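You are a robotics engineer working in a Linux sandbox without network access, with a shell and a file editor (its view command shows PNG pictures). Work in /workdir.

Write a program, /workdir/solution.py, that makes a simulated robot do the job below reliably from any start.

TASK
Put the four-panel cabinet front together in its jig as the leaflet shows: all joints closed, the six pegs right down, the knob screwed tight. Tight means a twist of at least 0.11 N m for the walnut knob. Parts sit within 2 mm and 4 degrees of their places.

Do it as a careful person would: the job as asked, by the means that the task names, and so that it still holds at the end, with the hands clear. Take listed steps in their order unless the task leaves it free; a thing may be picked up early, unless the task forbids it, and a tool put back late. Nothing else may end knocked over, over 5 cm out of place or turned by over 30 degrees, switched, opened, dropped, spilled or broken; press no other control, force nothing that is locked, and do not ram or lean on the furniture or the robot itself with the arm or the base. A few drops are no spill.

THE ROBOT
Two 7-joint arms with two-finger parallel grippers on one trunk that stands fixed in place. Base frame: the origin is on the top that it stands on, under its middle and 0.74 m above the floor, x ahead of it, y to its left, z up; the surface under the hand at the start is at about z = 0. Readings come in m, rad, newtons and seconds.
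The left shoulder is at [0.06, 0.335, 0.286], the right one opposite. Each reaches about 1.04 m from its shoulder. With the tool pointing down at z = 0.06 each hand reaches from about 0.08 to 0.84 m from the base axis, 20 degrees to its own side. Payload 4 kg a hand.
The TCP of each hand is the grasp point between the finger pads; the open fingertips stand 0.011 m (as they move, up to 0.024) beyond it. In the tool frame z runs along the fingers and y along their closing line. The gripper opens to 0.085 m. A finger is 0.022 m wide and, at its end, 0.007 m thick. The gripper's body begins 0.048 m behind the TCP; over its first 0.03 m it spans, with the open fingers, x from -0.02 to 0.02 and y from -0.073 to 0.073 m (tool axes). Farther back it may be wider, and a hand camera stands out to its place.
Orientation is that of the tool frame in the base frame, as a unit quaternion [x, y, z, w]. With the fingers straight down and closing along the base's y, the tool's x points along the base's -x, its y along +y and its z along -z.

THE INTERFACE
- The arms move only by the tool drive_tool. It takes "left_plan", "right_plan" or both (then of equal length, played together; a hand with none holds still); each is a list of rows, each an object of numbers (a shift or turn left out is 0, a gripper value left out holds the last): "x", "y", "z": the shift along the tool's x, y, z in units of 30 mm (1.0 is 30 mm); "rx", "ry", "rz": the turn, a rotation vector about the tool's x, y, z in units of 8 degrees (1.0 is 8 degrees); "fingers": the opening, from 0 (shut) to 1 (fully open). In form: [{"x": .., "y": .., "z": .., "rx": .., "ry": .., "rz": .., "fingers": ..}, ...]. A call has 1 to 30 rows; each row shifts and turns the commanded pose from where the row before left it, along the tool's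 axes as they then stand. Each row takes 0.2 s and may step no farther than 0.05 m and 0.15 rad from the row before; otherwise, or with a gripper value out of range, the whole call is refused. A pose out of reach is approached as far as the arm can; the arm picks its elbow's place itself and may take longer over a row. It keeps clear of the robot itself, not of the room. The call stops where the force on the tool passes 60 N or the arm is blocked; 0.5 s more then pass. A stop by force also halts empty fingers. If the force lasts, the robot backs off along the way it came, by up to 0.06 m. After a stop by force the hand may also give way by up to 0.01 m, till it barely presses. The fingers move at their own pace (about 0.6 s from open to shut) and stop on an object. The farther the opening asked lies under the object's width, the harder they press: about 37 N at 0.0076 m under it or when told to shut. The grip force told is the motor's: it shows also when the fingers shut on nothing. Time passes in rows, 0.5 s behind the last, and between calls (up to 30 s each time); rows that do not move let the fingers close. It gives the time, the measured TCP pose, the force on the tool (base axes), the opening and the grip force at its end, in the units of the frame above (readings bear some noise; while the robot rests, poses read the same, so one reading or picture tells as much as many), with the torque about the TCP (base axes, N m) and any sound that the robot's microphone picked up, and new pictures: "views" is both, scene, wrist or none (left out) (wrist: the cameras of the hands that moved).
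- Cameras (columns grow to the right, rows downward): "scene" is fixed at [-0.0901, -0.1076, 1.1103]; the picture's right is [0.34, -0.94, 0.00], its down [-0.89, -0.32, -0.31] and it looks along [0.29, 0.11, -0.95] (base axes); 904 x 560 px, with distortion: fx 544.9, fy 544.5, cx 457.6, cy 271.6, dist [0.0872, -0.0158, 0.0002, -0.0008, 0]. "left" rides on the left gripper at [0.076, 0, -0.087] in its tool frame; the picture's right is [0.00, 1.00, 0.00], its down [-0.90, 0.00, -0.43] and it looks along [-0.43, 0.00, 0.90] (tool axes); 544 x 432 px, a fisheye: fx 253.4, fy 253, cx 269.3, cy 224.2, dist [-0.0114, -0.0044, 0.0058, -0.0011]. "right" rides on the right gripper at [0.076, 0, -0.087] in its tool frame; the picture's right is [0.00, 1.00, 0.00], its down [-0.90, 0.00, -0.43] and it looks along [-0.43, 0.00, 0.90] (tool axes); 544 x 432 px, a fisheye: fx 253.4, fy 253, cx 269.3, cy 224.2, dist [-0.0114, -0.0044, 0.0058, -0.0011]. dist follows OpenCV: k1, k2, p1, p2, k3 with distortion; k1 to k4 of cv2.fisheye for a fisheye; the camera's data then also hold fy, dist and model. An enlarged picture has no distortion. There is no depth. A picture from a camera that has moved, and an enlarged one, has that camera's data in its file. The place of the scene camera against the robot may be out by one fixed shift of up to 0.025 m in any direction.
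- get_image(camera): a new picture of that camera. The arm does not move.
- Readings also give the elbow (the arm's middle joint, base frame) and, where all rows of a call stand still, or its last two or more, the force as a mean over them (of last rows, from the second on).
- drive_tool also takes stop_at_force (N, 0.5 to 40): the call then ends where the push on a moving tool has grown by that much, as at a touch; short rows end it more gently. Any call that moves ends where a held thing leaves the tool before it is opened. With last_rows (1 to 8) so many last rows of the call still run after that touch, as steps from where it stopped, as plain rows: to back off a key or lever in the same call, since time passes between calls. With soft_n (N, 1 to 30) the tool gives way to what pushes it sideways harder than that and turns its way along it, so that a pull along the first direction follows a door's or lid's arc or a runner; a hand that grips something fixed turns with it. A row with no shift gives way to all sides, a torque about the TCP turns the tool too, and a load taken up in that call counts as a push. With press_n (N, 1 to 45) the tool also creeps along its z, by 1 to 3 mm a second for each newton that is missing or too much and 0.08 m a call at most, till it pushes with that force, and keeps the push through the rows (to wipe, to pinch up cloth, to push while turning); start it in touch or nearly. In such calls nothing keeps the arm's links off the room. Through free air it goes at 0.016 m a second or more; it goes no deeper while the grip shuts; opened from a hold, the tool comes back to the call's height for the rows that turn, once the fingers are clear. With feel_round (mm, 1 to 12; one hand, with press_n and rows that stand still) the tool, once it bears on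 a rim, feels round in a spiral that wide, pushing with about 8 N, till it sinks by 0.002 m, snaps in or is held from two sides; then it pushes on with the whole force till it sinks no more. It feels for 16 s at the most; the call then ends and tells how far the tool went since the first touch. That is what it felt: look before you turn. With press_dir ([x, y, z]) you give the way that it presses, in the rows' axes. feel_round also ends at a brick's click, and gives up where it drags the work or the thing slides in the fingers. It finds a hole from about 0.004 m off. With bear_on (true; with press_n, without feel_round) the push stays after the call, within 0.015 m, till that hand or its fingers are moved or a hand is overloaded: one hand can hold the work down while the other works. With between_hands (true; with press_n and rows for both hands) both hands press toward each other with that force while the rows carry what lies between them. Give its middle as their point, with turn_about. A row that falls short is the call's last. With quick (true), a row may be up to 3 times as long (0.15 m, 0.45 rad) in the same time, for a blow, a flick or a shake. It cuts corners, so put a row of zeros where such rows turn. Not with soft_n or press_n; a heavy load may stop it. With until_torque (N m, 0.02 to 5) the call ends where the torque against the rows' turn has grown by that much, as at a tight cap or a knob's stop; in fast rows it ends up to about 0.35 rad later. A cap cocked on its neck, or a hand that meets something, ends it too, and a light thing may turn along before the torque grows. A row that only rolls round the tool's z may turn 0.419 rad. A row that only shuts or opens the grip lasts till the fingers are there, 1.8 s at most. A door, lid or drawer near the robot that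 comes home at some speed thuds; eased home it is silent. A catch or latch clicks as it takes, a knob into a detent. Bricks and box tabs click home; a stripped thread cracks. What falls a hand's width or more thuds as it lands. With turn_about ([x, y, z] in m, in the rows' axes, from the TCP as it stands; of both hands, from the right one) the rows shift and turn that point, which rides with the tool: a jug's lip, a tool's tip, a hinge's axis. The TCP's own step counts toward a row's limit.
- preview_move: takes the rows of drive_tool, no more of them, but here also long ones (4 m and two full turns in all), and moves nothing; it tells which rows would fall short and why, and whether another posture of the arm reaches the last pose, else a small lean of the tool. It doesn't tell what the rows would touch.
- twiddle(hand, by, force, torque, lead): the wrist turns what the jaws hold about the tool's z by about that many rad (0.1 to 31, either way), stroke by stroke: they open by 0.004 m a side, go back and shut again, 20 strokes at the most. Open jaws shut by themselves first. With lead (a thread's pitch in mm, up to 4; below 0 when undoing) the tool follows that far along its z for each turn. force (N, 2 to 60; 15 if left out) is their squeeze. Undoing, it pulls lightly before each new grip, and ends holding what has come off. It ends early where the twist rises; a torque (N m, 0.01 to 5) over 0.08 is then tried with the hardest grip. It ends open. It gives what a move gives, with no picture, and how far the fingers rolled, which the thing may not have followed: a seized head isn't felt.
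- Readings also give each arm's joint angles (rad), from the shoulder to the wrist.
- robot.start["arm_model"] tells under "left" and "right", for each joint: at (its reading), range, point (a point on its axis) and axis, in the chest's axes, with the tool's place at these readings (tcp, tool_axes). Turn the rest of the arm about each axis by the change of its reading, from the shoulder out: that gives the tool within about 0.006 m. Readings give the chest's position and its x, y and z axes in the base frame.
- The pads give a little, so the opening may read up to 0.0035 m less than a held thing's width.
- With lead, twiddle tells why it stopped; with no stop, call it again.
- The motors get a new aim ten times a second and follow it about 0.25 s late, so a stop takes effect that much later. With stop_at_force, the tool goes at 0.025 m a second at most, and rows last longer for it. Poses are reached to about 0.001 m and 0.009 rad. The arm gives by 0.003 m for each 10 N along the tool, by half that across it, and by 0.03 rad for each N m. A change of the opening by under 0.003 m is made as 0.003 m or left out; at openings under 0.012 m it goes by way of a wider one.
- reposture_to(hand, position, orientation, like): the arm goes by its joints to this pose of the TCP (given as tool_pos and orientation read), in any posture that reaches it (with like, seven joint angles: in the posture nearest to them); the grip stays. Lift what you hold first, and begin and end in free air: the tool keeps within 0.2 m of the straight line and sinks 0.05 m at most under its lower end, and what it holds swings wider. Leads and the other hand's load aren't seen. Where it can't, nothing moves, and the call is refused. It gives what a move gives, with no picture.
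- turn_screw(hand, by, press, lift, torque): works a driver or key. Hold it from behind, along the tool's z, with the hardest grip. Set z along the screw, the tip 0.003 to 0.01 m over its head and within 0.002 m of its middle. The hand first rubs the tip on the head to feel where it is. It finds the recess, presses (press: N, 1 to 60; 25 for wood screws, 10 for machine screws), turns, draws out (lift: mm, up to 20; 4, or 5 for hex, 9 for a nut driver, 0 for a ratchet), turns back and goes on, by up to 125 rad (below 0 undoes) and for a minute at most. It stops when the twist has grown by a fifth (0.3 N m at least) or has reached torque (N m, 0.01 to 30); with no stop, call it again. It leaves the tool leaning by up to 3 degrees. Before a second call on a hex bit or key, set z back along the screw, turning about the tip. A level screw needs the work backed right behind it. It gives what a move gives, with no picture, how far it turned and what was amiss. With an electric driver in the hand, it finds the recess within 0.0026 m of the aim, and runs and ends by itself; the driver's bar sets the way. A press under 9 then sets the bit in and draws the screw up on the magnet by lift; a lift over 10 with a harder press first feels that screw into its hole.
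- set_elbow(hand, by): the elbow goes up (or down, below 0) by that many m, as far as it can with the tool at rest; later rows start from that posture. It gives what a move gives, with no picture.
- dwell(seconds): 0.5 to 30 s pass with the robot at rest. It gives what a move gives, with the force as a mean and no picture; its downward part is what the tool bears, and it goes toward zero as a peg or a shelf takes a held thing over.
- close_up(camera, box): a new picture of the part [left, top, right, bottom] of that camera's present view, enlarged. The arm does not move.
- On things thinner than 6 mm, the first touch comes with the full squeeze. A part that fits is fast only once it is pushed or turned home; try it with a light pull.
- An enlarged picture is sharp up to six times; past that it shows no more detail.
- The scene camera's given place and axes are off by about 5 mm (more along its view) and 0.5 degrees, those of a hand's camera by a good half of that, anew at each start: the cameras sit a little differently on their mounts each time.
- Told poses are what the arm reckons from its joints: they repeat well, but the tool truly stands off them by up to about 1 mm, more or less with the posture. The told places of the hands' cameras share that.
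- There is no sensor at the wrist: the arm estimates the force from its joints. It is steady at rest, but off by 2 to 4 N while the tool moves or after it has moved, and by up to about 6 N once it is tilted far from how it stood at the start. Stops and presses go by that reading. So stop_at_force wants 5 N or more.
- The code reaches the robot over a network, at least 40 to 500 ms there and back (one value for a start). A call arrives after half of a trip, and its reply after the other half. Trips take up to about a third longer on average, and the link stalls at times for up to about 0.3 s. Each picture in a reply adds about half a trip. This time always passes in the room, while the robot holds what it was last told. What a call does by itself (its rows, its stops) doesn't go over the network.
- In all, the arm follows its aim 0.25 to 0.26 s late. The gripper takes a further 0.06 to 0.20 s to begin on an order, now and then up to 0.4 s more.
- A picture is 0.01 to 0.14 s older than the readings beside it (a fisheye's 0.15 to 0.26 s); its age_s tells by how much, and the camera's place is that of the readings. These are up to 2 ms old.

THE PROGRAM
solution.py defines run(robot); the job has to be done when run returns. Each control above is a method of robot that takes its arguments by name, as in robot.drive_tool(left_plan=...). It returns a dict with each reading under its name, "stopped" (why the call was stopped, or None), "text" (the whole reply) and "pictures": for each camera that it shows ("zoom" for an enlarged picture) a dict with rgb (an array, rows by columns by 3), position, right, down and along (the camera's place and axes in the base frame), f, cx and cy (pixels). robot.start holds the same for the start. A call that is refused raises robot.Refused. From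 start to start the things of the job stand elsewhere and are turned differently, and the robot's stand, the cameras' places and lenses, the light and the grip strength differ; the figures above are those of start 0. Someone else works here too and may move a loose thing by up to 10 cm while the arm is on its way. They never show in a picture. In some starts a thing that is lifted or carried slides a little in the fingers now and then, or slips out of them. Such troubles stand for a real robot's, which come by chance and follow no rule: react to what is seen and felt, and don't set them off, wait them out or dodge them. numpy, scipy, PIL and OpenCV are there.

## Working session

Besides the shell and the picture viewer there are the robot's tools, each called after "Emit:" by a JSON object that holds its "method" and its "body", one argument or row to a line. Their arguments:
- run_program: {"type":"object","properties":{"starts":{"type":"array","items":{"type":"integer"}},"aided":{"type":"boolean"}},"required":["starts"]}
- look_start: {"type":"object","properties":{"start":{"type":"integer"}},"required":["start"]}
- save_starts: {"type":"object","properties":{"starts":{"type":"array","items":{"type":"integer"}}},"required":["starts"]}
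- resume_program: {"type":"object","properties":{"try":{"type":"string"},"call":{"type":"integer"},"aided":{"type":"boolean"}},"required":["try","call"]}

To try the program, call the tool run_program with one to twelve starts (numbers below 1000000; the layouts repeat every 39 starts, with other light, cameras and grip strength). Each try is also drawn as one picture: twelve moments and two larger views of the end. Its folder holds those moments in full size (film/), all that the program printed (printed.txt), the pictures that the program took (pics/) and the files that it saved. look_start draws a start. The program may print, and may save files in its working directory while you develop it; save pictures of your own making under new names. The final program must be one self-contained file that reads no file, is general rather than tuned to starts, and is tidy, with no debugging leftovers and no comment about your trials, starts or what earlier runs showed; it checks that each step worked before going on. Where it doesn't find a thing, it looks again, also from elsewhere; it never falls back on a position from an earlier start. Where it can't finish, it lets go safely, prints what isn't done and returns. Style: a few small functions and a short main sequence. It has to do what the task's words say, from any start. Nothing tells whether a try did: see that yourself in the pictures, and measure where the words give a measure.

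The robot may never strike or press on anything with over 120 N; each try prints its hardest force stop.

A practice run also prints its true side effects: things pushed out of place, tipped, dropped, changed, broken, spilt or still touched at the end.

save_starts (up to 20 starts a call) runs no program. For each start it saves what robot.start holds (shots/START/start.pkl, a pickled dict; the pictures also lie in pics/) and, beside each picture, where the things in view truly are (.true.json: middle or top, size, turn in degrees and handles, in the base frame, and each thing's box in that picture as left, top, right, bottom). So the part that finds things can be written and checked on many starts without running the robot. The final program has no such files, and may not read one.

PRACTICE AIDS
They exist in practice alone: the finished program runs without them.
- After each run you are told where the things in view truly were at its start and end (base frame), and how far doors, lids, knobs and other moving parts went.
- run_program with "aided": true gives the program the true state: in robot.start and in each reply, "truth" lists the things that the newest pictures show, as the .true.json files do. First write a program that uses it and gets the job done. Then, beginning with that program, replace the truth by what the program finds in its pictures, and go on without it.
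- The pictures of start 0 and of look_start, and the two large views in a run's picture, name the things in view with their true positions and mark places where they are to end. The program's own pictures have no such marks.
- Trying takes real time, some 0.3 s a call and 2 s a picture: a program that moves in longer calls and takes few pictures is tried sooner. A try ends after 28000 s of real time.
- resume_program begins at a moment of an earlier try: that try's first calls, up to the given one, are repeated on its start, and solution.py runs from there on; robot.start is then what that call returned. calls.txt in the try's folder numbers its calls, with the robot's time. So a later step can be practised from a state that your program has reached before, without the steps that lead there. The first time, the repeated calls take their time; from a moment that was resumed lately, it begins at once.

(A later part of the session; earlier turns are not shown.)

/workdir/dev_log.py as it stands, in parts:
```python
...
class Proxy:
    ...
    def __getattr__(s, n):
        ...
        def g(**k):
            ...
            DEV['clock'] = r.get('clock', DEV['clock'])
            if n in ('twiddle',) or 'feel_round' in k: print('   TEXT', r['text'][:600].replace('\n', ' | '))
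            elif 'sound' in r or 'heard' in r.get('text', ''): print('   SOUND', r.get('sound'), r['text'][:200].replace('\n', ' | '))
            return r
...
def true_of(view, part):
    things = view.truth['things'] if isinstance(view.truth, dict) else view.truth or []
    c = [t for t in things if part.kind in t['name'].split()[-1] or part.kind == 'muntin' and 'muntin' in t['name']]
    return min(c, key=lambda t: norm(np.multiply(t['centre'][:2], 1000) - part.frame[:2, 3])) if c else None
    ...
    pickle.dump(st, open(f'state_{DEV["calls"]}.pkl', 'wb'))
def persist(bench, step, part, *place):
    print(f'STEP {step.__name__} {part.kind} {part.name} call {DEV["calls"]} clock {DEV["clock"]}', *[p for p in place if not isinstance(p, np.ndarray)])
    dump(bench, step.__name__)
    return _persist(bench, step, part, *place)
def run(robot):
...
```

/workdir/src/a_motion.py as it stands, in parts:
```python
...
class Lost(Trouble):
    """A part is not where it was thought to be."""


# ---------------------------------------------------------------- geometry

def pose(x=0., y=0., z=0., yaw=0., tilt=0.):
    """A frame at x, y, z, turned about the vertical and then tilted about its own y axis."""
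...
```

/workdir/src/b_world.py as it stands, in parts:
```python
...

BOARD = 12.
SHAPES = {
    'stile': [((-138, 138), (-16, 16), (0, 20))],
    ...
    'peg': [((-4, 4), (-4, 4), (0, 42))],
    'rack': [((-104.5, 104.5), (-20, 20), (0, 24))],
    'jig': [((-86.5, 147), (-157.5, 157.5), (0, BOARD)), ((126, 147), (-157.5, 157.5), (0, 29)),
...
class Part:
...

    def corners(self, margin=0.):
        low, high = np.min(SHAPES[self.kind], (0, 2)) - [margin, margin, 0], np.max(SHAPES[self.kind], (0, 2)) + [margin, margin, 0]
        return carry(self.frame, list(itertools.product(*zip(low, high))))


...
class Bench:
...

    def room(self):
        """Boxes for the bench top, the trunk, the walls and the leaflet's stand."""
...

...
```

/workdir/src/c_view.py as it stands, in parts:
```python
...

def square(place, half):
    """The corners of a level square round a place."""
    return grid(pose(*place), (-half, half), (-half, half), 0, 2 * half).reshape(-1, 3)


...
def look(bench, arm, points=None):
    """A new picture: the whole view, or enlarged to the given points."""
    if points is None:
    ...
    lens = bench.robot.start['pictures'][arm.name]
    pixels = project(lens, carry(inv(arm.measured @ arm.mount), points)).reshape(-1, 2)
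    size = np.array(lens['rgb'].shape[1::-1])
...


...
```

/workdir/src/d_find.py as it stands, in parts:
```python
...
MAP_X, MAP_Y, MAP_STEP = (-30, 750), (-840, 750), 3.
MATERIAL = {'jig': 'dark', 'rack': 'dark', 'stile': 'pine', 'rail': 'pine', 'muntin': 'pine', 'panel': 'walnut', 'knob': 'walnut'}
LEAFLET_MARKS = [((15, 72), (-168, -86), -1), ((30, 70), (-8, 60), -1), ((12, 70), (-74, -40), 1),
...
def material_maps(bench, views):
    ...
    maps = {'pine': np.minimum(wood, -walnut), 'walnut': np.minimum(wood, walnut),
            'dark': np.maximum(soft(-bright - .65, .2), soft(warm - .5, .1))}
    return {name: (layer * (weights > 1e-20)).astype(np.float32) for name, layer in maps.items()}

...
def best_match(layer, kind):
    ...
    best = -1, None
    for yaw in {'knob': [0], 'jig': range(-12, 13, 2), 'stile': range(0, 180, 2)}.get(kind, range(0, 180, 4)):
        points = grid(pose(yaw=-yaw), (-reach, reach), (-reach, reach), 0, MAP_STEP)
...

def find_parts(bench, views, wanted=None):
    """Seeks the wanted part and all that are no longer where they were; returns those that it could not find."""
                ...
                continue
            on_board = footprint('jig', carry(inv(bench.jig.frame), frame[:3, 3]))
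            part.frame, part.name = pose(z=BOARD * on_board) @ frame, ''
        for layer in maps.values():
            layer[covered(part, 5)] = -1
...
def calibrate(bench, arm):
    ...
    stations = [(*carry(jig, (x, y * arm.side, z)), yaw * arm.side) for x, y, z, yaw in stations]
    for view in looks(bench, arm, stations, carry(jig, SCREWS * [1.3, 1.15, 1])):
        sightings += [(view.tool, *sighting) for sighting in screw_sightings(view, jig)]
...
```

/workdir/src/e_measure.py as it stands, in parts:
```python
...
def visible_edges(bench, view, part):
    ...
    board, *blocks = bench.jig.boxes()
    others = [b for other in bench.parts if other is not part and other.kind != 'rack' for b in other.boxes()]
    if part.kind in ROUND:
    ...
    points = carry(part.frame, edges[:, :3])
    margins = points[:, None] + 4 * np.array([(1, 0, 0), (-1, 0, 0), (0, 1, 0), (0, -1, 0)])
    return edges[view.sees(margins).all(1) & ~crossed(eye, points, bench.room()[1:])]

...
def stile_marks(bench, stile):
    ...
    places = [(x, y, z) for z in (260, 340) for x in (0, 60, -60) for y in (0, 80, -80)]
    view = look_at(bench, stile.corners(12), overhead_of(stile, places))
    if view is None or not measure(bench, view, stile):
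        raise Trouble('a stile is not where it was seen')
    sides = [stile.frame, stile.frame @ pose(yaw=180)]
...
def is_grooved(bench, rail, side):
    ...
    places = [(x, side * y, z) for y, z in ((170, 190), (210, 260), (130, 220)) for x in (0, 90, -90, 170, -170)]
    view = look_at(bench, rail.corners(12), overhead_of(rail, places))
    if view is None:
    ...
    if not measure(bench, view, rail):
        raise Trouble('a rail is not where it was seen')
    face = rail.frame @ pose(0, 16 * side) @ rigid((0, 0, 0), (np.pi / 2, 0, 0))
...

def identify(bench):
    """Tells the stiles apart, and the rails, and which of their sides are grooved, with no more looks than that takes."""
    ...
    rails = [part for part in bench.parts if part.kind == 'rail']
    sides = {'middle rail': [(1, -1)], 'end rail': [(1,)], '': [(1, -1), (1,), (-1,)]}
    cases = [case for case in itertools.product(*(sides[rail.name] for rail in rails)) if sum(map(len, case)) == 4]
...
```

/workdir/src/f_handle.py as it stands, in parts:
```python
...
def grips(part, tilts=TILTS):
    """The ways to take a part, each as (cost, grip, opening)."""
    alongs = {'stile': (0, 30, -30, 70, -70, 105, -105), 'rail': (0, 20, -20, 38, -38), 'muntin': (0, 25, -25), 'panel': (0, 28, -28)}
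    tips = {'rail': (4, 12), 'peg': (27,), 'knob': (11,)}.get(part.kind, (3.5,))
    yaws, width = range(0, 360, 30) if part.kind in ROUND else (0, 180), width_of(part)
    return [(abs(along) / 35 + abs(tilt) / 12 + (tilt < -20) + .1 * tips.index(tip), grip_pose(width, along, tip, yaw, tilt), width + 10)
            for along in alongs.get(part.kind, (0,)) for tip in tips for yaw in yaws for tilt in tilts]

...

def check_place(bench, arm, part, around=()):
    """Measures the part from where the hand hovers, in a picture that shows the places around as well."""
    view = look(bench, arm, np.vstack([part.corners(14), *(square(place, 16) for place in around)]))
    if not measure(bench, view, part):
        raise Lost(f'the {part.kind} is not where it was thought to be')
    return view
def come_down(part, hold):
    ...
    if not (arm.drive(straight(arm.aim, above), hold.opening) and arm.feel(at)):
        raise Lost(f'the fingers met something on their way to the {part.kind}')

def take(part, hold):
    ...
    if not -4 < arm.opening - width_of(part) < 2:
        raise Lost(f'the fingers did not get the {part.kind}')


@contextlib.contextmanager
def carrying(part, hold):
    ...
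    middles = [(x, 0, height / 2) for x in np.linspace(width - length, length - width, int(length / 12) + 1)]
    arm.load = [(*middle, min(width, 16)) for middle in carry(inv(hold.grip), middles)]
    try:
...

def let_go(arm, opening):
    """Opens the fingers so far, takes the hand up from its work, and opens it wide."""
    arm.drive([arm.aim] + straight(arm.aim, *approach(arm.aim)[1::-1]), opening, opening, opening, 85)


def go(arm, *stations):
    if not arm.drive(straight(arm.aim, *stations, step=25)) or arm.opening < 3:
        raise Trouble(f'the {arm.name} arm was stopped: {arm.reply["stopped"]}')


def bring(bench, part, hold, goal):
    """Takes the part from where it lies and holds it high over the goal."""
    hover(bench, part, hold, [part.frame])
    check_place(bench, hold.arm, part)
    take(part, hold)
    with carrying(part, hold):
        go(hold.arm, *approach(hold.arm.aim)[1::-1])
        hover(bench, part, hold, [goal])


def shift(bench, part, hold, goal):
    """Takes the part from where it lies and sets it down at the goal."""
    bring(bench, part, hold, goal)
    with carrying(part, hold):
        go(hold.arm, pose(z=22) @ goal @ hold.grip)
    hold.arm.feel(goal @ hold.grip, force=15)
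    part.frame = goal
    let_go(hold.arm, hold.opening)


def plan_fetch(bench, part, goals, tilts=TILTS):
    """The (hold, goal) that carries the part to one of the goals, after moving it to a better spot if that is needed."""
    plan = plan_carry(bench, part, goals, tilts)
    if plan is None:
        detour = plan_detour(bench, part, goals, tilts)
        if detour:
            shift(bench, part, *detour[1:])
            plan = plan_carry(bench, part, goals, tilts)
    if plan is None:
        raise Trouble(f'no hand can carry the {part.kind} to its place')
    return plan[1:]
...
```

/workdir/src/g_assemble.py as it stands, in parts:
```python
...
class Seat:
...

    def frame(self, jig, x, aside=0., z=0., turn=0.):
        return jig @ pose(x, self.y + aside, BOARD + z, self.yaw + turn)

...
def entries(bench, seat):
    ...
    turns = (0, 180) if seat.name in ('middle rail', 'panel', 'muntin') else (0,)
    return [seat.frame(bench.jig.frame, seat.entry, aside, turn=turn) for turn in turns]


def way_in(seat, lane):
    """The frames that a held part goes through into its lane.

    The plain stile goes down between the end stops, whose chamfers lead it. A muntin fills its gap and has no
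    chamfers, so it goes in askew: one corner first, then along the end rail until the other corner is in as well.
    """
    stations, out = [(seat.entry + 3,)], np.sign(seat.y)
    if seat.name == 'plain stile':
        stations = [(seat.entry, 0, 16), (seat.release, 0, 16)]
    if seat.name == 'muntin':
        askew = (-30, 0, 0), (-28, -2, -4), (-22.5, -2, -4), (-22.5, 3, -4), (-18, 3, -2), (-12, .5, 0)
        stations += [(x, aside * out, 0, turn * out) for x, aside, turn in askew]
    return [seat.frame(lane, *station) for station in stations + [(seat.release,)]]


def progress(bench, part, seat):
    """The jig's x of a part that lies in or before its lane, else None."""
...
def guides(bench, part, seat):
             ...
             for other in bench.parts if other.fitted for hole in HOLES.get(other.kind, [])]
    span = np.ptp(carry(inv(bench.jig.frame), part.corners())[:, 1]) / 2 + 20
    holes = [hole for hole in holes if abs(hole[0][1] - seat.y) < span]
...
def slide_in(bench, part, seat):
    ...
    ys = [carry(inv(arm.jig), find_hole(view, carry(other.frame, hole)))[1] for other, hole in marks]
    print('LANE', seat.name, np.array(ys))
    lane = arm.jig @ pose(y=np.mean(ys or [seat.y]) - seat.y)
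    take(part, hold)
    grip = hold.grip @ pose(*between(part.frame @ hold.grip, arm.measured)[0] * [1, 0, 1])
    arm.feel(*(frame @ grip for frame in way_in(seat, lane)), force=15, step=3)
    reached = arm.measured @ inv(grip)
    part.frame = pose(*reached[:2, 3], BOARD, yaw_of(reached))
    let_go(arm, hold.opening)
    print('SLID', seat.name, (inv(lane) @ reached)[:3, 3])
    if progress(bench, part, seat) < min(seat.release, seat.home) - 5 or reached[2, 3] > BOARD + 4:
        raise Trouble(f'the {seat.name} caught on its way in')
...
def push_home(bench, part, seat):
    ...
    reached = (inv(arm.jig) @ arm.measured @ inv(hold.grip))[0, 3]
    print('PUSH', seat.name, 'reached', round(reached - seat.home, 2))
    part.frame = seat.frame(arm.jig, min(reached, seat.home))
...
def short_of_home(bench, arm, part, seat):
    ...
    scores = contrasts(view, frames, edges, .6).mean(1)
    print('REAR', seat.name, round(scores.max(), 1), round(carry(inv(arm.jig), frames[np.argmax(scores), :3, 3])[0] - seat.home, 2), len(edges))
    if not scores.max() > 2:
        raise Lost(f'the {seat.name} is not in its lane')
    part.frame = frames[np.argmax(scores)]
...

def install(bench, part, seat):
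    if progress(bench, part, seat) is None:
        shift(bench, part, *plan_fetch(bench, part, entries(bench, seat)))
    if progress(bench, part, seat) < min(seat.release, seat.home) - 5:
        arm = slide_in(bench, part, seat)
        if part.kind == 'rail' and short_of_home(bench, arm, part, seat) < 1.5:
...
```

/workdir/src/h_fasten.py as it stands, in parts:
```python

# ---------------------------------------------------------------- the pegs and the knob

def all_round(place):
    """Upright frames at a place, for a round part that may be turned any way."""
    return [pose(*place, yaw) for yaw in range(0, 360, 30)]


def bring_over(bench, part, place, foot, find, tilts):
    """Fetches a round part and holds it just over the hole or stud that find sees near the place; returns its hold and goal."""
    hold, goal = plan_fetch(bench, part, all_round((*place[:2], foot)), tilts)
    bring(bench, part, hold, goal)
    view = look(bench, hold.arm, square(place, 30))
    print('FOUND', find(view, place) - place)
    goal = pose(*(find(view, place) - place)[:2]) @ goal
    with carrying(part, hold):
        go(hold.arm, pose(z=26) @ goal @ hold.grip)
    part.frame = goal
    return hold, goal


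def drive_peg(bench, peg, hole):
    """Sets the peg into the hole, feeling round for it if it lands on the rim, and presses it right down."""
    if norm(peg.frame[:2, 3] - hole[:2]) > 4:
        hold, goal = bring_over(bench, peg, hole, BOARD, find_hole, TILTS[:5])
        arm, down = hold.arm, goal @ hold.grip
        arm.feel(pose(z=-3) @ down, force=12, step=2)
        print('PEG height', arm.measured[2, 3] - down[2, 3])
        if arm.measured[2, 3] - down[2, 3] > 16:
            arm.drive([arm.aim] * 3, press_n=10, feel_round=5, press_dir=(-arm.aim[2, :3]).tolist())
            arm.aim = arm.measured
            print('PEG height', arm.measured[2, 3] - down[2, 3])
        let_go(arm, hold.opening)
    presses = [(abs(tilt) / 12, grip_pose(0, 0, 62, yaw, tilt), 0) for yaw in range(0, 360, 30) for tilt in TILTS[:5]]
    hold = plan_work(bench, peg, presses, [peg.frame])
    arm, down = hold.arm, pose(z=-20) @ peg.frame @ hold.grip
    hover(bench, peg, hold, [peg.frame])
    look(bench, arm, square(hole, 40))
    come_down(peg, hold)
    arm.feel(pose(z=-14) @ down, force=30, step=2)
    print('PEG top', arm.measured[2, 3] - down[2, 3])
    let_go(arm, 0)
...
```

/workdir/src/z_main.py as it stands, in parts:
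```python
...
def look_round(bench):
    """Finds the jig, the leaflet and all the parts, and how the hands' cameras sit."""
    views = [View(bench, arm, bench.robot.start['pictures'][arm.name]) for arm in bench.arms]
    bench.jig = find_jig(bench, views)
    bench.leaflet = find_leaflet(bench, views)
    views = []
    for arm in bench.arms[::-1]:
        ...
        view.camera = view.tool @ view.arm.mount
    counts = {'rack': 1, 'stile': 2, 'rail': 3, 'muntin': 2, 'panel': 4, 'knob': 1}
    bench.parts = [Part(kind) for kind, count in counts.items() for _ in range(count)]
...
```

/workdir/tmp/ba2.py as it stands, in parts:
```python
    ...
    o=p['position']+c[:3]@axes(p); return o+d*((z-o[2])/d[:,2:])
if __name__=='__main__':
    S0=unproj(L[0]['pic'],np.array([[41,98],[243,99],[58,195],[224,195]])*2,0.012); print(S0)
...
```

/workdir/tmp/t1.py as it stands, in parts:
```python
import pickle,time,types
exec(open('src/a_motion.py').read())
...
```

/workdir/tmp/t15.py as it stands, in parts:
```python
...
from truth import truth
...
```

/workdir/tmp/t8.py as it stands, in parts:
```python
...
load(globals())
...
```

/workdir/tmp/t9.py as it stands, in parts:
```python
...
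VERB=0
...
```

```bash
cd /workdir && cp -r src tmp/src_012 && cat > tmp/e1.py <<'E'
import sys;sys.path.insert(0,'tmp');from sub import *
sub('src/a_motion.py',('''    """A part is not where it was thought to be."""
''','''    """A part is not where it was thought to be."""

    def __init__(self, part, sign):
        super().__init__(f'the {part.name or part.kind} {sign}')
        self.part = part
'''))
sub('src/b_world.py',
("""    'rack': [""","""    'fallen peg': [((-21, 21), (-4, 4), (0, 6))],
    'rack': ["""),
('''    def corners(self, margin=0.):
        low, high = np.min(SHAPES[self.kind], (0, 2)) - [margin, margin, 0], np.max(SHAPES[self.kind], (0, 2)) + [margin, margin, 0]
        return carry(self.frame, list(itertools.product(*zip(low, high))))
''','''    def corners(self):
        spans = zip(np.min(SHAPES[self.kind], (0, 2)), np.max(SHAPES[self.kind], (0, 2)))
        return carry(self.frame, list(itertools.product(*spans)))
'''),
('''    def room(self):''','''    def named(self, name):
        return next(part for part in self.parts if name in (part.name, part.kind))

    def loose(self, *names):
        return [part for part in self.parts if not part.fitted and (part.name in names or part.kind in names)]

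    def room(self):'''))
sub('src/c_view.py',
('''def square(place, half):
    """The corners of a level square round a place."""
    return grid(pose(*place), (-half, half), (-half, half), 0, 2 * half).reshape(-1, 3)
''','''def around(points, margin):
    """The corners of a level square round each of the points."""
    return np.reshape(points, (-1, 1, 3)) + grid(pose(), (-margin, margin), (-margin, margin), 0, 2 * margin).reshape(-1, 3)
'''),
("or enlarged to the given points.","or enlarged to the given points and what lies round them."),
("carry(inv(arm.measured @ arm.mount), points))","carry(inv(arm.measured @ arm.mount), around(points, 16)))"))
sub('src/d_find.py',
("'knob': 'walnut'}","'knob': 'walnut',\n            'fallen peg': 'wood'}"),
("""            'dark': np.maximum(soft(-bright - .65, .2), soft(warm - .5, .1))}""","""            'wood': wood, 'dark': soft(2 * np.maximum(warm - .1, 0) - bright - 1, .2)}"""),
("'stile': range(0, 180, 2)}.get(kind, range(0, 180, 4))","'stile': range(0, 180, 2), 'rack': range(0, 180, 2)}.get(kind, range(0, 180, 4))"),
("carry(jig, SCREWS * [1.3, 1.15, 1])","carry(jig, SCREWS * [1.1, 1.05, 1])"),
('''            on_board = footprint('jig', carry(inv(bench.jig.frame), frame[:3, 3]))
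            part.frame, part.name = pose(z=BOARD * on_board) @ frame, \'\'
''','''            part.frame, part.name = pose(z=ground(bench, part, frame[:3, 3])) @ frame, \'\'
'''),
('''def find_parts(''','''def ground(bench, part, place):
    """The height of what a part lies on at this place: the bench, the jig or the work."""
    boxes = [b for other in [bench.jig] + bench.parts if other is bench.jig or other.fitted for b in other.boxes()]
    return max([0] + [frame[2, 3] + half[2] for frame, half in boxes if np.all(np.abs(carry(inv(frame), place))[:2] < half[:2])])


def find_parts('''.replace('bench, part, place','bench, place')),
("ground(bench, part, frame","ground(bench, frame"))
sub('src/e_measure.py',
("    margins = points[:, None] + 4 * np.array([(1, 0, 0), (-1, 0, 0), (0, 1, 0), (0, -1, 0)])\n",""),
("view.sees(margins)","view.sees(around(points, 3))"),
("for other in bench.parts if other is not part and other.kind != 'rack' for","for other in bench.parts if other is not part and other.frame is not None for"),
("    view = look_at(bench, stile.corners(12), overhead_of(stile, places))\n    if view is None or not measure(bench, view, stile):\n        raise Trouble('a stile is not where it was seen')",
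 "    view = look_at(bench, stile.corners(), overhead_of(stile, places))\n    if view is None or not measure(bench, view, stile):\n        raise Lost(stile, 'is not where it was seen')"),
("rail.corners(12)","rail.corners()"),
("raise Trouble('a rail is not where it was seen')","raise Lost(rail, 'is not where it was seen')"),
('''def identify(bench):''','''def find_pegs(bench):
    """Looks which of the rack's sockets hold a peg; a loose peg that is not there has fallen and is still to be found."""
    rack = bench.named('rack')
    sockets = [Part('peg', rack.frame @ pose(x, 0, 8)) for x in np.arange(-87.5, 88, 35)]
    places = [(x, y, z) for z in (260, 340) for y in (0, 80, -80) for x in (0, 60, -60)]
    view = look_at(bench, np.vstack([peg.corners() for peg in sockets]), overhead_of(rack, places))
    standing = [peg.frame for peg in sockets if view is None or measure(bench, view, peg)]
    for peg in sorted(bench.loose('peg', 'fallen peg'), key=lambda peg: peg.kind != 'peg'):
        peg.kind, peg.frame = ('peg', standing.pop()) if standing else ('fallen peg', None if peg.kind == 'peg' else peg.frame)


def identify(bench):'''))
sub('src/f_handle.py',
('''    alongs = {'stile': (0, 30, -30, 70, -70, 105, -105), 'rail': (0, 20, -20, 38, -38), 'muntin': (0, 25, -25), 'panel': (0, 28, -28)}
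    tips = {'rail': (4, 12), 'peg': (27,), 'knob': (11,)}.get(part.kind, (3.5,))
    yaws, width = range(0, 360, 30) if part.kind in ROUND else (0, 180), width_of(part)
''','''    alongs = {'stile': (0, 30, -30, 70, -70, 105, -105), 'rail': (0, 20, -20, 38, -38), 'muntin': (0, 25, -25),
              'panel': (0, 28, -28), 'fallen peg': (8, -8)}
    tips = {'rail': (4, 12), 'peg': (27,), 'fallen peg': (.5,), 'knob': (11,)}.get(part.kind, (3.5,))
    yaws, width = range(0, 360, 30) if part.kind in ROUND else (0, 180), width_of(part)
'''),
('''def check_place(bench, arm, part, around=()):
    """Measures the part from where the hand hovers, in a picture that shows the places around as well."""
    view = look(bench, arm, np.vstack([part.corners(14), *(square(place, 16) for place in around)]))
    if not measure(bench, view, part):
        raise Lost(f'the {part.kind} is not where it was thought to be')''','''def check_place(bench, arm, part, landmarks=()):
    """Measures the part from where the hand hovers, in a picture that shows the landmarks as well."""
    view = look(bench, arm, np.vstack([part.corners(), *landmarks]))
    if not measure(bench, view, part):
        raise Lost(part, 'is not where it was thought to be')'''),
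("raise Lost(f'the fingers met something on their way to the {part.kind}')","raise Lost(part, 'or something else was in the way of the fingers')"),
("raise Lost(f'the fingers did not get the {part.kind}')","raise Lost(part, 'was not between the fingers')"))
cut('src/f_handle.py','@contextlib.contextmanager',None,'''def let_go(arm, opening):
    """Opens the fingers so far, takes the hand up from its work, and opens it wide."""
    arm.drive([arm.aim] + straight(arm.aim, *approach(arm.aim)[1::-1]), opening, opening, opening, 85)


def go(arm, *stations):
    if not arm.drive(straight(arm.aim, *stations, step=25)) or arm.opening < 3:
        raise Trouble(f'the {arm.name} arm was stopped: {arm.reply["stopped"]}')


def set_down(part, hold, goal):
    """Lowers the part, which is held over the goal, and lets it go."""
    go(hold.arm, pose(z=22) @ goal @ hold.grip)
    hold.arm.feel(goal @ hold.grip, force=15)
    part.frame = goal
    let_go(hold.arm, hold.opening)


def set_aside(bench, part, hold):
    """Lays the held part on a free spot of the bench."""
    go(hold.arm, pose(z=max(150 - hold.arm.aim[2, 3], 0)) @ hold.arm.aim)
    for spot in free_spots(bench, part):
        if can_do(bench, part, hold, [spot]):
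            hover(bench, part, hold, [spot])
            return set_down(part, hold, spot)


@contextlib.contextmanager
def carrying(bench, part, hold):
    """Watches over a part in the air: after trouble it is set aside, or, if it slipped out, to be sought under the hand."""
    arm, (length, width, height) = hold.arm, np.max(SHAPES[part.kind], (0, 2))
    middles = [(x, 0, height / 2) for x in np.linspace(width - length, length - width, int(length / 12) + 1)]
    arm.load = [(*middle, min(width, 16)) for middle in carry(inv(hold.grip), middles)]
    try:
        yield
    except Trouble:
        if arm.opening < width_of(part) - 5 or 'left the tool' in (arm.reply['stopped'] or ''):
            part.frame = pose(*arm.measured[:2, 3])
            raise Lost(part, 'slipped out of the fingers')
        set_aside(bench, part, hold)
        raise
    finally:
        arm.load = []


def bring(bench, part, hold, goal):
    """Takes the part from where it lies and holds it high over the goal."""
    hover(bench, part, hold, [part.frame])
    check_place(bench, hold.arm, part)
    take(part, hold)
    with carrying(bench, part, hold):
        go(hold.arm, *approach(hold.arm.aim)[1::-1])
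        hover(bench, part, hold, [goal])


def shift(bench, part, hold, goal):
    """Takes the part from where it lies and sets it down at the goal."""
    bring(bench, part, hold, goal)
    with carrying(bench, part, hold):
        set_down(part, hold, goal)


def plan_fetch(bench, part, goals, tilts=TILTS):
    """The (hold, goal) that carries the part to one of the goals, after moving it to a better spot if that is needed."""
    plan = plan_carry(bench, part, goals, tilts)
    if plan is None:
        detour = plan_detour(bench, part, goals, tilts)
        if detour:
            shift(bench, part, *detour[1:])
            plan = plan_carry(bench, part, goals, tilts)
    if plan is None:
        raise Trouble(f'no hand can carry the {part.kind} to its place')
    return plan[1:]


def handiest(bench, parts, goals):
    """Of parts that are alike, the one that is easiest to carry to the goals."""
    return min(parts, key=lambda part: (plan_carry(bench, part, goals) or [np.inf])[0])


def relocate(bench, part):
    """Seeks a part that is not where it was thought to be: from above that place, then over the whole bench."""
    place = part.frame[:3, 3]
    near = look_at(bench, place[None], [place + (x, y, 340) for x, y in ((0, 0), (80, 0), (80, 100), (80, -100))], False)
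    views = [near] if near else []
    if part.kind == 'peg':
        find_parts(bench, views, bench.named('rack'))
        find_pegs(bench)
    for shift in (0, 50, None):
        missing = find_parts(bench, views, part) if views else [part]
        if not missing:
            return
        if shift is not None:
            views += [view for arm in bench.arms for view in survey(bench, arm, shift)]
    raise Trouble(f'a {missing[0].kind} is not to be found')
''')
cut('src/g_assemble.py','def way_in','def progress','''def way_in(seat, lane):
    """The frames that a held part goes through into its lane.

    The plain stile and the muntins fill their gaps, so they go in askew: one corner first, then along that
    side of the gap until the other corner is in as well.
    """
    askew = {'plain stile': ((78, -3, 0), (85.5, -3, -2.5), (85.5, 3, -2.5), (91, 2.5, 0)),
             'muntin': ((-30, 0, 0), (-28, -2, -4), (-22.5, -2, -4), (-22.5, 3, -4), (-18, 3, -2), (-12, .5, 0))}
    stations, out = ((seat.entry + 3, 0, 0), *askew.get(seat.name, ()), (seat.release, 0, 0)), np.sign(seat.y) or 1
    return [seat.frame(lane, x, aside * out, turn * out) for x, aside, turn in stations]


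''')
sub('src/g_assemble.py',
("def frame(self, jig, x, aside=0., z=0., turn=0.):\n        return jig @ pose(x, self.y + aside, BOARD + z,","def frame(self, jig, x, aside=0., turn=0.):\n        return jig @ pose(x, self.y + aside, BOARD,"),
("aside, turn=turn)","aside, turn)"),
("np.array(ys))","np.array(ys))  # dev"),
("    grip = hold.grip @ pose(*between(part.frame @ hold.grip, arm.measured)[0] * [1, 0, 1])\n",""),
("frame @ grip for frame in way_in","frame @ hold.grip for frame in way_in"),
("inv(grip)","inv(hold.grip)"),
("(inv(lane) @ reached)[:3, 3])","(inv(lane) @ reached)[:3, 3])  # dev"),
(" or reached[2, 3] > BOARD + 4",""),
("round(reached - seat.home, 2))","round(reached - seat.home, 2))  # dev"),
("len(edges))\n","len(edges))  # dev\n"),
("part.corners(14)","part.corners()"),
("raise Lost(f'the {seat.name} is not in its lane')","raise Lost(part, 'is not in its lane')"),
("    if progress(bench, part, seat) < min(seat.release, seat.home) - 5:\n        raise","    if (progress(bench, part, seat) or seat.entry) < min(seat.release, seat.home) - 5:\n        raise"))
cut('src/g_assemble.py','def install',None,'''def close_up_joints(bench, part, seat):
    if short_of_home(bench, push_home(bench, part, seat), part, seat) > 2:
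        raise Trouble(f'the {seat.name} did not go home')


def install(bench, seat):
    """Fetches a part for the seat, unless one is already on its way there, and works it home."""
    identify(bench)
    parts = bench.loose(seat.name)
    part = next((part for part in parts if progress(bench, part, seat) is not None), None)
    if part is None:
        part = handiest(bench, parts, entries(bench, seat))
        shift(bench, part, *plan_fetch(bench, part, entries(bench, seat)))
    arm = slide_in(bench, part, seat) if progress(bench, part, seat) < min(seat.release, seat.home) - 5 else None
    if not (arm and part.kind == 'rail' and short_of_home(bench, arm, part, seat) < 1.5):
        close_up_joints(bench, part, seat)
    part.fitted = True
''')
open('src/h_fasten.py','w').write('''

# ---------------------------------------------------------------- the pegs and the knob

def upright(part, place):
    """Frames that stand a round part at a place, turned any way; for a fallen peg, on either end."""
    ends = [pose(0, 0, 21, 0, tilt) @ pose(z=-4) for tilt in (90, -90)] if part.kind == 'fallen peg' else [pose()]
    return [pose(*place, yaw) @ end for yaw in range(0, 360, 30) for end in ends]


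def is_at(part, place):
    return part.kind in ROUND and norm(part.frame[:2, 3] - place[:2]) < 6


def bring_over(bench, part, place, foot, find, tilts):
    """Fetches a round part and holds it over the hole or stud that find sees near the place; returns its hold and goal."""
    hold, goal = plan_fetch(bench, part, upright(part, (*place[:2], foot)), tilts)
    bring(bench, part, hold, goal)
    view = look(bench, hold.arm, around(place, 14))
    print('FOUND', find(view, place) - place)  # dev
    return hold, pose(*(find(view, place) - place)[:2]) @ goal


def lower_onto(hold, goal, force):
    """Lowers the held part towards the goal until it touches; returns how far above the goal it has stayed."""
    down = goal @ hold.grip
    go(hold.arm, pose(z=26) @ down)
    hold.arm.feel(pose(z=-1) @ down, force=force, step=1.5)
    return hold.arm.measured[2, 3] - down[2, 3]


def press_down(bench, part, force):
    """Presses on a round part's top with shut fingers; returns how far that stands above where it should."""
    top = SHAPES[part.kind][0][2][1]
    presses = [(abs(tilt) / 12, grip_pose(0, 0, top + 18, yaw, tilt), 0) for yaw in range(0, 360, 30) for tilt in TILTS[:3]]
    hold = plan_work(bench, part, presses, [part.frame])
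    arm, down = hold.arm, pose(z=-18) @ part.frame @ hold.grip
    hover(bench, part, hold, [part.frame])
    look(bench, arm, around(part.corners(), 25))  # dev
    come_down(part, hold)
    touched = not arm.feel(pose(z=-14) @ down, force=force, step=2)
    height = arm.measured[2, 3] - down[2, 3]
    print('TOP', part.kind, height)  # dev
    let_go(arm, 0)
    if not touched or height < -4:
        raise Lost(part, 'does not stand in its place')
    return height


def set_peg(bench, peg, hole):
    """Sets the peg into the hole, feeling round for it where it lands on the rim."""
    tilts = (45, -45) if peg.kind == 'fallen peg' else TILTS[:5]
    hold, goal = bring_over(bench, peg, hole, PEG_FOOT, find_hole, tilts)
    arm = hold.arm
    with carrying(bench, peg, hold):
        height = lower_onto(hold, goal, 12)
        print('PEG height', height)  # dev
        if height > 4:
            arm.drive([arm.aim] * 3, press_n=10, feel_round=5, press_dir=(-arm.aim[2, :3]).tolist())
            arm.aim, height = arm.measured, (arm.measured - goal @ hold.grip)[2, 3]
            print('PEG height', height)  # dev
        if height > 12:
            raise Trouble('a peg did not find its hole')
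    peg.kind, peg.frame = 'peg', pose(*(goal @ pose(z=4))[:2, 3], PEG_FOOT)
    let_go(arm, hold.opening)


def drive_peg(bench, hole):
    pegs = bench.loose('peg', 'fallen peg')
    peg = min(pegs, key=lambda peg: (not is_at(peg, hole), peg.kind == 'peg', norm(peg.frame[:3, 3] - hole)))
    if not is_at(peg, hole):
        set_peg(bench, peg, hole)
    if press_down(bench, peg, 30) > 3:
        raise Trouble('a peg did not go right down')
    peg.fitted = True


def screw_knob(bench):
    """Sets the knob on its stud, screws it on until the twist has risen well past tight, and feels that it is down."""
    knob, stud = bench.named('knob'), carry(bench.named('knob stile').frame, STUD)
    if is_at(knob, stud):
        hold = plan_work(bench, knob, grips(knob, TILTS[:1]), [knob.frame])
        hover(bench, knob, hold, [knob.frame])
        take(knob, hold)
    else:
        hold, goal = bring_over(bench, knob, stud, stud[2], lambda view, place: find_stud(view, place)[0], TILTS[:1])
        with carrying(bench, knob, hold):
            print('KNOB height', lower_onto(hold, goal, 6))
        knob.frame = goal
    arm = hold.arm
    for _ in range(3):
        arm.read(bench.robot.twiddle(hand=arm.name, by=22, force=20, torque=.18, lead=1))
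        arm.aim, stop = arm.measured, arm.reply['stopped'] or ''
        print('KNOB height', (arm.measured - knob.frame @ hold.grip)[2, 3], stop)  # dev
        look(bench, arm, around(stud, 25))  # dev
        if stop:
            break
    let_go(arm, hold.opening)
    if press_down(bench, knob, 12) > 3 or 'rose to the torque' not in stop:
        raise Trouble('the knob is not tight')
    knob.fitted = True
''')
sub('src/b_world.py',("BOARD = 12.\n","BOARD, PEG_FOOT = 12., 14.\n"))
cut('src/z_main.py',"    counts = {",None,'''    counts = {'rack': 1, 'stile': 2, 'rail': 3, 'muntin': 2, 'panel': 4, 'knob': 1, 'peg': 6}
    bench.parts = [Part(kind) for kind, count in counts.items() for _ in range(count)]
    if find_parts(bench, views):
        views += [view for arm in bench.arms for view in survey(bench, arm, 50)]
        for part in find_parts(bench, views):
            raise Trouble(f'a {part.kind} is not to be found')
    find_pegs(bench)
    if bench.loose('fallen peg'):
        raise Trouble('not all pegs are to be seen in the rack')


def clear_hands(bench):
    """Lets go of whatever a hand still holds, lowering it first until it rests, and takes the hands up."""
    for arm in bench.arms:
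        if 3 < arm.opening < 60 and arm.reply[arm.name + '_grasp_force'] > 5:
            arm.feel(pose(z=30 - arm.aim[2, 3]) @ arm.aim)
        if arm.opening < 80:
            let_go(arm, arm.opening + 10)


def persist(bench, step, *details):
    """Does a step; where it goes wrong, lets go, seeks what is lost and starts over."""
    lost = None
    for tries_left in reversed(range(5)):
        try:
            if lost:
                relocate(bench, lost)
            return step(bench, *details)
        except Trouble as trouble:
            clear_hands(bench)
            if not tries_left:
                raise
            print(f'{trouble}; trying again')
            lost = trouble.part if isinstance(trouble, Lost) else None


def assemble(bench):
    for seat in SEATS:
        persist(bench, install, seat)
    for name in ('plain stile', 'knob stile'):
        for hole in carry(bench.named(name).frame, HOLES['stile']):
            persist(bench, drive_peg, hole)
    persist(bench, screw_knob)
    persist(bench, close_up_joints, bench.named('knob stile'), SEATS[-1])


def run(robot):
    bench = Bench(robot, [Arm(robot, name) for name in ('left', 'right')])
    try:
        persist(bench, look_round)
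        assemble(bench)
        print('The cabinet front is together.')
    except Trouble as trouble:
        left = [part.name or part.kind for part in bench.parts if not part.fitted and part.kind != 'rack']
        print(f'Not done, because {trouble}. Not fitted: {", ".join(left) or "nothing"}.')
''')
E
python3 tmp/e1.py
cat > mk.sh <<'E'
#!/bin/bash
# mk.sh [dev files...]; with none, the final program
cd /workdir
if [ $# = 0 ]; then cat src/*.py | grep -v '  # dev$' > solution.py; else cat src/*.py "$@" > solution.py; fi
python3 -m py_compile solution.py && wc -l solution.py; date
E
grep -n "square(\|corners(1" src/*.py; python3 -m pyflakes --version; ./mk.sh
```

```text
1360 solution.py
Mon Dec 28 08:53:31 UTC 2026
python3.13: No module named pyflakes
```

```bash
cd /workdir && cat > tmp/e2.py <<'E'
import sys;sys.path.insert(0,'tmp');from sub import *
sub('src/e_measure.py',("if other is not part and other.frame is not None for b in other.boxes()]","if other is not part and other.kind not in ('rack', 'peg', 'fallen peg') for b in other.boxes()]"))
sub('src/f_handle.py',("            part.frame = pose(*arm.measured[:2, 3])\n","            part.kind, part.frame = {'peg': 'fallen peg'}.get(part.kind, part.kind), pose(*arm.measured[:2, 3])\n"))
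sub('src/h_fasten.py',("            print('KNOB height', lower_onto(hold, goal, 6))\n","            height = lower_onto(hold, goal, 6)\n            print('KNOB height', height)  # dev\n"))
sub('src/z_main.py',('''    """Finds the jig, the leaflet and all the parts, and how the hands' cameras sit."""
    views = [View(bench, arm, bench.robot.start['pictures'][arm.name]) for arm in bench.arms]
    bench.jig = find_jig(bench, views)
    bench.leaflet = find_leaflet(bench, views)
''','''    """Finds all the parts, and how the hands' cameras sit."""
'''),
('''        persist(bench, look_round)
''','''        views = [View(bench, arm, robot.start['pictures'][arm.name]) for arm in bench.arms]
        bench.jig = find_jig(bench, views)
        bench.leaflet = find_leaflet(bench, views)
        persist(bench, look_round)
'''))
sub('dev_log.py',("print('   TEXT', r['text'][:600].replace('\\n', ' | '))","print('   TEXT', DEV['clock'], ' | '.join(l for l in r['text'].split('\\n') if not l.startswith(('left_', 'right_', 'chest', 'clock')))[:500])"),
('''def persist(bench, step, part, *place):
    print(f'STEP {step.__name__} {part.kind} {part.name} call {DEV["calls"]} clock {DEV["clock"]}', *[p for p in place if not isinstance(p, np.ndarray)])
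    dump(bench, step.__name__)
    return _persist(bench, step, part, *place)''','''def persist(bench, step, *place):
    print(f'STEP {step.__name__} call {DEV["calls"]} clock {DEV["clock"]}', *[f'{p.name} {p.y}' for p in place if isinstance(p, Seat)])
    dump(bench, step.__name__)
    return _persist(bench, step, *place)'''),
("if part.kind in t['name'].split()[-1]","if part.kind.split()[-1] in t['name'].split()[-1]"))
E
python3 tmp/e2.py
cat > tmp/t9.py <<'E'
import sys;sys.path.insert(0,'tmp');from mock import *
load(globals());exec(open('src/z_main.py').read())
import os,traceback
VERB=0
J=pickle.load(open('tmp/jigs.pkl','rb'))
measure=lambda *a,**k:True
look=lambda *a,**k:1
find_hole=lambda v,p,*a:p
find_stud=lambda v,p:(p,1)
short_of_home=lambda b,a,p,s:setattr(p,'frame',s.frame(b.jig.frame,s.home)) or 0
def progress(b,p,s,f=progress): return f(b,p,s) if f(b,p,s) is not None else (s.home if p.kind=='rail' and abs((inv(b.jig.frame)@p.frame)[:2,3]-(51,s.y)).max()<2 else None)
def take(part,hold):
    come_down(part,hold);hold.arm.drive([hold.arm.aim],width_of(part))
_print=print
def print(*a,**k):
    if a[0] not in('PUSH','LANE','SLID','FOUND','PEG height','TOP','KNOB height'): _print(*a,**k)
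_pd=plan_detour;ND=[]
def plan_detour(b,p,*a):
    ND.append(p.kind);return _pd(b,p,*a)
_press=press_down
def press_down(b,p,f):
    try: _press(b,p,f)
    except Lost: pass
    return 0
def tw(s,**k): s.clock+=190;return dict(s.reply(),stopped='rose to the torque')
Mock.twiddle=tw
def persist(b,step,*a): return step(b,*a)
def setup(s):
    robot=Mock(s,globals());bench=Bench(robot,[Arm(robot,n) for n in('left','right')])
    bench.jig=Part('jig',J[s]);bench.leaflet=J[s,'L']
    for a in bench.arms:a.jig=J[s]
    if os.path.exists(f'tmp/lay/{s}.pkl'):
        st=pickle.load(open(f'tmp/lay/{s}.pkl','rb'));bench.parts=[Part(**p) for p in st['parts']];bench.leaflet=st['leaflet'];return robot,bench
    T=true_parts(s,globals())
    for p in T: p.name={'double-grooved rail':'middle rail'}.get(p.name,p.name) if p.kind in('stile','rail') else ''
    for p in T:
        if p.kind=='stile': p.frame=p.frame@pose(yaw=180)
    P=np.array([p.frame[:3,3] for p in T if p.kind=='peg']);u=np.linalg.svd(P-P.mean(0))[2][0];u*=np.sign(u[1]);t=P@u;a=P[np.argmax(t)]
    rack=Part('rack',pose(*(a-87.5*u)[:2],0,np.degrees(np.arctan2(u[1],u[0]))))
    bench.parts=[p for p in T if p.kind!='peg']+[rack]+[Part('peg',rack.frame@pose(x,0,8)) for x in np.arange(-87.5,88,35)]
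    k=Part('knob',pose());bench.parts.append(k);k.frame=next(f for f in free_spots(bench,k) if f[1,3]<J[s][1,3]-350)
    return robot,bench
if __name__=='__main__':
  for s in map(int,sys.argv[1:]) if sys.argv[1:] else range(39):
    t=time.time();robot,bench=setup(s);ND.clear()
    try:
        park(bench,bench.arms[0]);park(bench,bench.arms[1])
        for p in bench.parts:
            if p.kind=='stile': f=p.frame;look=lambda *a,**k:View.__new__(View);View.colours=lambda s,p:np.zeros((3,1));stile_marks(bench,p);p.frame=f
        assemble(bench)
    except Trouble as e: print('   FAIL',e,[f.name for f in traceback.extract_tb(e.__traceback__)],sum(p.fitted for p in bench.parts))
    print(s,J[s][:2,3].round(),'clock',round(robot.clock),'calls',robot.calls,'rep',robot.rep,round(robot.reptime),'detours',ND,'cpu',round(time.time()-t,1),flush=True)
E
(for i in 0 1; do python3 tmp/t9.py $(seq $i 2 38) > tmp/o$i.txt 2>&1 & done; wait); cat tmp/o[01].txt | cut -c1-200
```

```text
0 [313.  50.] clock 876 calls 329 rep 0 0 detours ['knob'] cpu 6.0
2 [ 313. -100.] clock 922 calls 332 rep 3 20 detours ['knob'] cpu 6.0
4 [ 313. -100.] clock 905 calls 328 rep 2 13 detours ['knob'] cpu 6.6
6 [313.   0.] clock 912 calls 331 rep 4 38 detours ['knob'] cpu 6.5
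8 [313. 100.] clock 879 calls 326 rep 4 22 detours ['knob'] cpu 6.9
   FAIL no hand can carry the rail to its place ['<module>', 'assemble', 'persist', 'install', 'plan_fetch'] 3
10 [313.   0.] clock 130 calls 58 rep 0 0 detours ['rail'] cpu 3.7
12 [313. 100.] clock 895 calls 330 rep 2 13 detours ['knob'] cpu 6.9
   FAIL the plain stile is not where it was seen ['<module>', 'stile_marks'] 0
14 [313.   0.] clock 14 calls 3 rep 0 0 detours [] cpu 0.3
16 [ 313. -200.] clock 1045 calls 352 rep 12 109 detours ['knob'] cpu 6.9
18 [313.   0.] clock 926 calls 339 rep 0 0 detours ['panel', 'knob'] cpu 8.0
20 [ 313. -100.] clock 895 calls 326 rep 3 27 detours ['knob'] cpu 6.2
22 [ 313. -200.] clock 982 calls 339 rep 6 58 detours ['knob'] cpu 7.0
24 [313.   0.] clock 935 calls 331 rep 7 78 detours ['knob'] cpu 7.0
26 [313.   0.] clock 901 calls 332 rep 3 19 detours ['knob'] cpu 5.9
28 [313.   0.] clock 933 calls 327 rep 2 33 detours ['knob'] cpu 6.1
30 [313.   0.] clock 948 calls 342 rep 8 72 detours ['panel', 'knob'] cpu 6.9
32 [313. -50.] clock 920 calls 339 rep 5 35 detours ['panel', 'knob'] cpu 7.7
34 [313. -50.] clock 891 calls 329 rep 3 29 detours ['knob'] cpu 4.9
   FAIL no hand can carry the panel to its place ['<module>', 'assemble', 'persist', 'install', 'plan_fetch'] 9
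36 [313.   0.] clock 371 calls 170 rep 0 0 detours ['panel'] cpu 5.4
38 [313.   0.] clock 886 calls 320 rep 4 39 detours [] cpu 4.7
1 [313.   0.] clock 882 calls 329 rep 1 5 detours ['knob'] cpu 5.6
3 [313. 100.] clock 887 calls 329 rep 3 23 detours ['knob'] cpu 6.1
5 [313.   0.] clock 922 calls 328 rep 3 41 detours ['knob'] cpu 5.6
7 [313.   0.] clock 882 calls 328 rep 4 35 detours ['knob'] cpu 5.5
9 [ 313. -100.] clock 870 calls 319 rep 1 11 detours [] cpu 6.1
11 [313. 100.] clock 861 calls 325 rep 1 7 detours ['knob'] cpu 5.4
13 [313.   0.] clock 904 calls 325 rep 5 43 detours [] cpu 5.7
15 [313. -50.] clock 908 calls 327 rep 4 37 detours ['knob'] cpu 4.6
17 [313. 100.] clock 892 calls 329 rep 3 22 detours ['knob'] cpu 5.3
19 [313. 100.] clock 874 calls 319 rep 2 18 detours [] cpu 5.0
21 [313.   0.] clock 889 calls 331 rep 2 12 detours ['knob'] cpu 6.2
23 [313.   0.] clock 913 calls 320 rep 7 78 detours [] cpu 6.7
25 [313.   0.] clock 925 calls 331 rep 2 33 detours ['knob'] cpu 6.3
27 [313.   0.] clock 922 calls 329 rep 2 33 detours ['knob'] cpu 6.6
29 [313. 100.] clock 883 calls 322 rep 3 22 detours [] cpu 4.7
31 [313. 100.] clock 890 calls 328 rep 2 16 detours ['knob'] cpu 5.7
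33 [313.   0.] clock 906 calls 330 rep 4 34 detours ['knob'] cpu 6.1
35 [313.  50.] clock 887 calls 324 rep 5 39 detours [] cpu 5.0
37 [313.   0.] clock 914 calls 332 rep 3 24 detours ['knob'] cpu 6.0
```

```bash
cd /workdir && cat tmp/t11.py | head -40; cat > tmp/t16.py <<'E'
import sys;sys.path.insert(0,'tmp')
exec(open('tmp/t9.py').read().split("if __name__")[0])
robot,bench=setup(14);park(bench,bench.arms[0]);park(bench,bench.arms[1])
print(bench.leaflet[:3,3],yaw_of(bench.leaflet))
for p in bench.parts:
    if p.kind=='stile':
        print(p.frame[:3,3],yaw_of(p.frame),box_gaps(np.c_[p.corners(),np.zeros(8)],bench.room()[1:]))
E
python3 tmp/t16.py
```

```text
import sys;sys.path.insert(0,'tmp');exec(open('tmp/t9.py').read().split("if __name__")[0])
def why(bench,part,hold,frames):
    arm=hold.arm
    above,*work=approach(frames[0]@hold.grip)
    boxes,balls=bench.things(but=part),hand_balls(hold.opening)
    for tool in work[1:]:
        B=np.c_[carry(tool,balls[:,:3]),balls[:,3]]
        for i,b in enumerate(bench.room()+boxes):
            g=box_gaps(B,[b])-B[:,3]/4
            if g.min()<0: return f'hand ball {g.argmin()} box {i} at {b[0][:3,3].round()} {g.min():.1f}'
    out=[]
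    for q in arm.postures(above):
        path=arm.follow(q,straight(arm.tool(q),*work,step=15))
        if path is None: out.append('nopath');continue
        r='ok'
        for pp,op,bx,nm in((path[:1],85,OVERHEAD,'hov'),(path,hold.opening,boxes,'work')):
            for j in pp:
                B=arm.balls(j,op)
                for i,b in enumerate(bench.room()+bx):
                    g=box_gaps(B,[b])-B[:,3]/4
                    if g.min()<0:r=f'{nm} ball {g.argmin()} box {i} {g.min():.0f}'
                own=np.vstack([arm.column,B[:4]])
                if ball_gap(B[10:],own)<8:r=f'{nm} own {ball_gap(B[10:],own):.0f}'
                if ball_gap(B,bench.other(arm).column)<8:r=nm+' column'
                if ball_gap(B,making_way(bench,bench.other(arm)))<20:r=nm+' other'
        out.append(r)
    return out
for s,xy in((10,(646,379)),(36,(152,-359)),(3,(233,-303))):
    robot,bench=setup(s);park(bench,bench.arms[0]);park(bench,bench.arms[1])
    p=min(bench.parts,key=lambda p:norm(p.frame[:2,3]-xy));print(s,p.kind,bench.leaflet[:3,3],[(q.kind,q.frame[:2,3].round()) for q in bench.parts if norm(q.frame[:2,3]-xy)<130])
    if s==36: bench.parts=[p]
    for c,h in holds(bench,grips(p),[p.frame]):
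        if s!=3 and h.arm.side*xy[1]<0: continue
        if s==3 and not can_do(bench,p,h,[p.frame]):continue
        T=p.frame@h.grip
        if s==10 and c>5.5: continue
        if s==36 and T[0,2]>0 :continue
        print('  ',round(c,1),h.arm.name,T[:3,3].round(),round(yaw_of(T)),T[:3,2],why(bench,p,h,[p.frame]))Traceback (most recent call last):
  File "/workdir/tmp/t16.py", line 4, in <module>
    print(bench.leaflet[:3,3],yaw_of(bench.leaflet))
    ~~~~~^^^^^^^^^^^^^^^^^^^^^^^^^^^^^^^^^^^^^^^^^^^
  File "<string>", line 16, in print
ValueError: The truth value of an array with more than one element is ambiguous. Use a.any() or a.all()
```

```bash
cd /workdir && sed -i "s/if a\[0\] not in(/if not isinstance(a[0],str) or a[0] not in(/" tmp/t9.py && python3 tmp/t16.py; python3 - <<'E'
import cv2,numpy as np
ims=[cv2.imread(f'/workdir/shots/{s}/pics/000_scene.png') for s in (14,10,36)]
ims=[cv2.resize(i,(720,int(720*i.shape[0]/i.shape[1]))) for i in ims];h=max(i.shape[0] for i in ims)
cv2.imwrite('/workdir/tmp/a.jpg',np.hstack([np.pad(i,((0,h-i.shape[0]),(0,0),(0,0))) for i in ims]))
E
```

```text
[531.  32.   7.] 3.0000000000000004
[381. 228.   0.] 171.0 [  0.     7.56   3.88  13.32 269.34 270.08 271.58 271.58]
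[395. 307.   0.] 176.0 [ 66.8   66.8   35.04  35.04 271.69 272.42 265.38 266.13]
```

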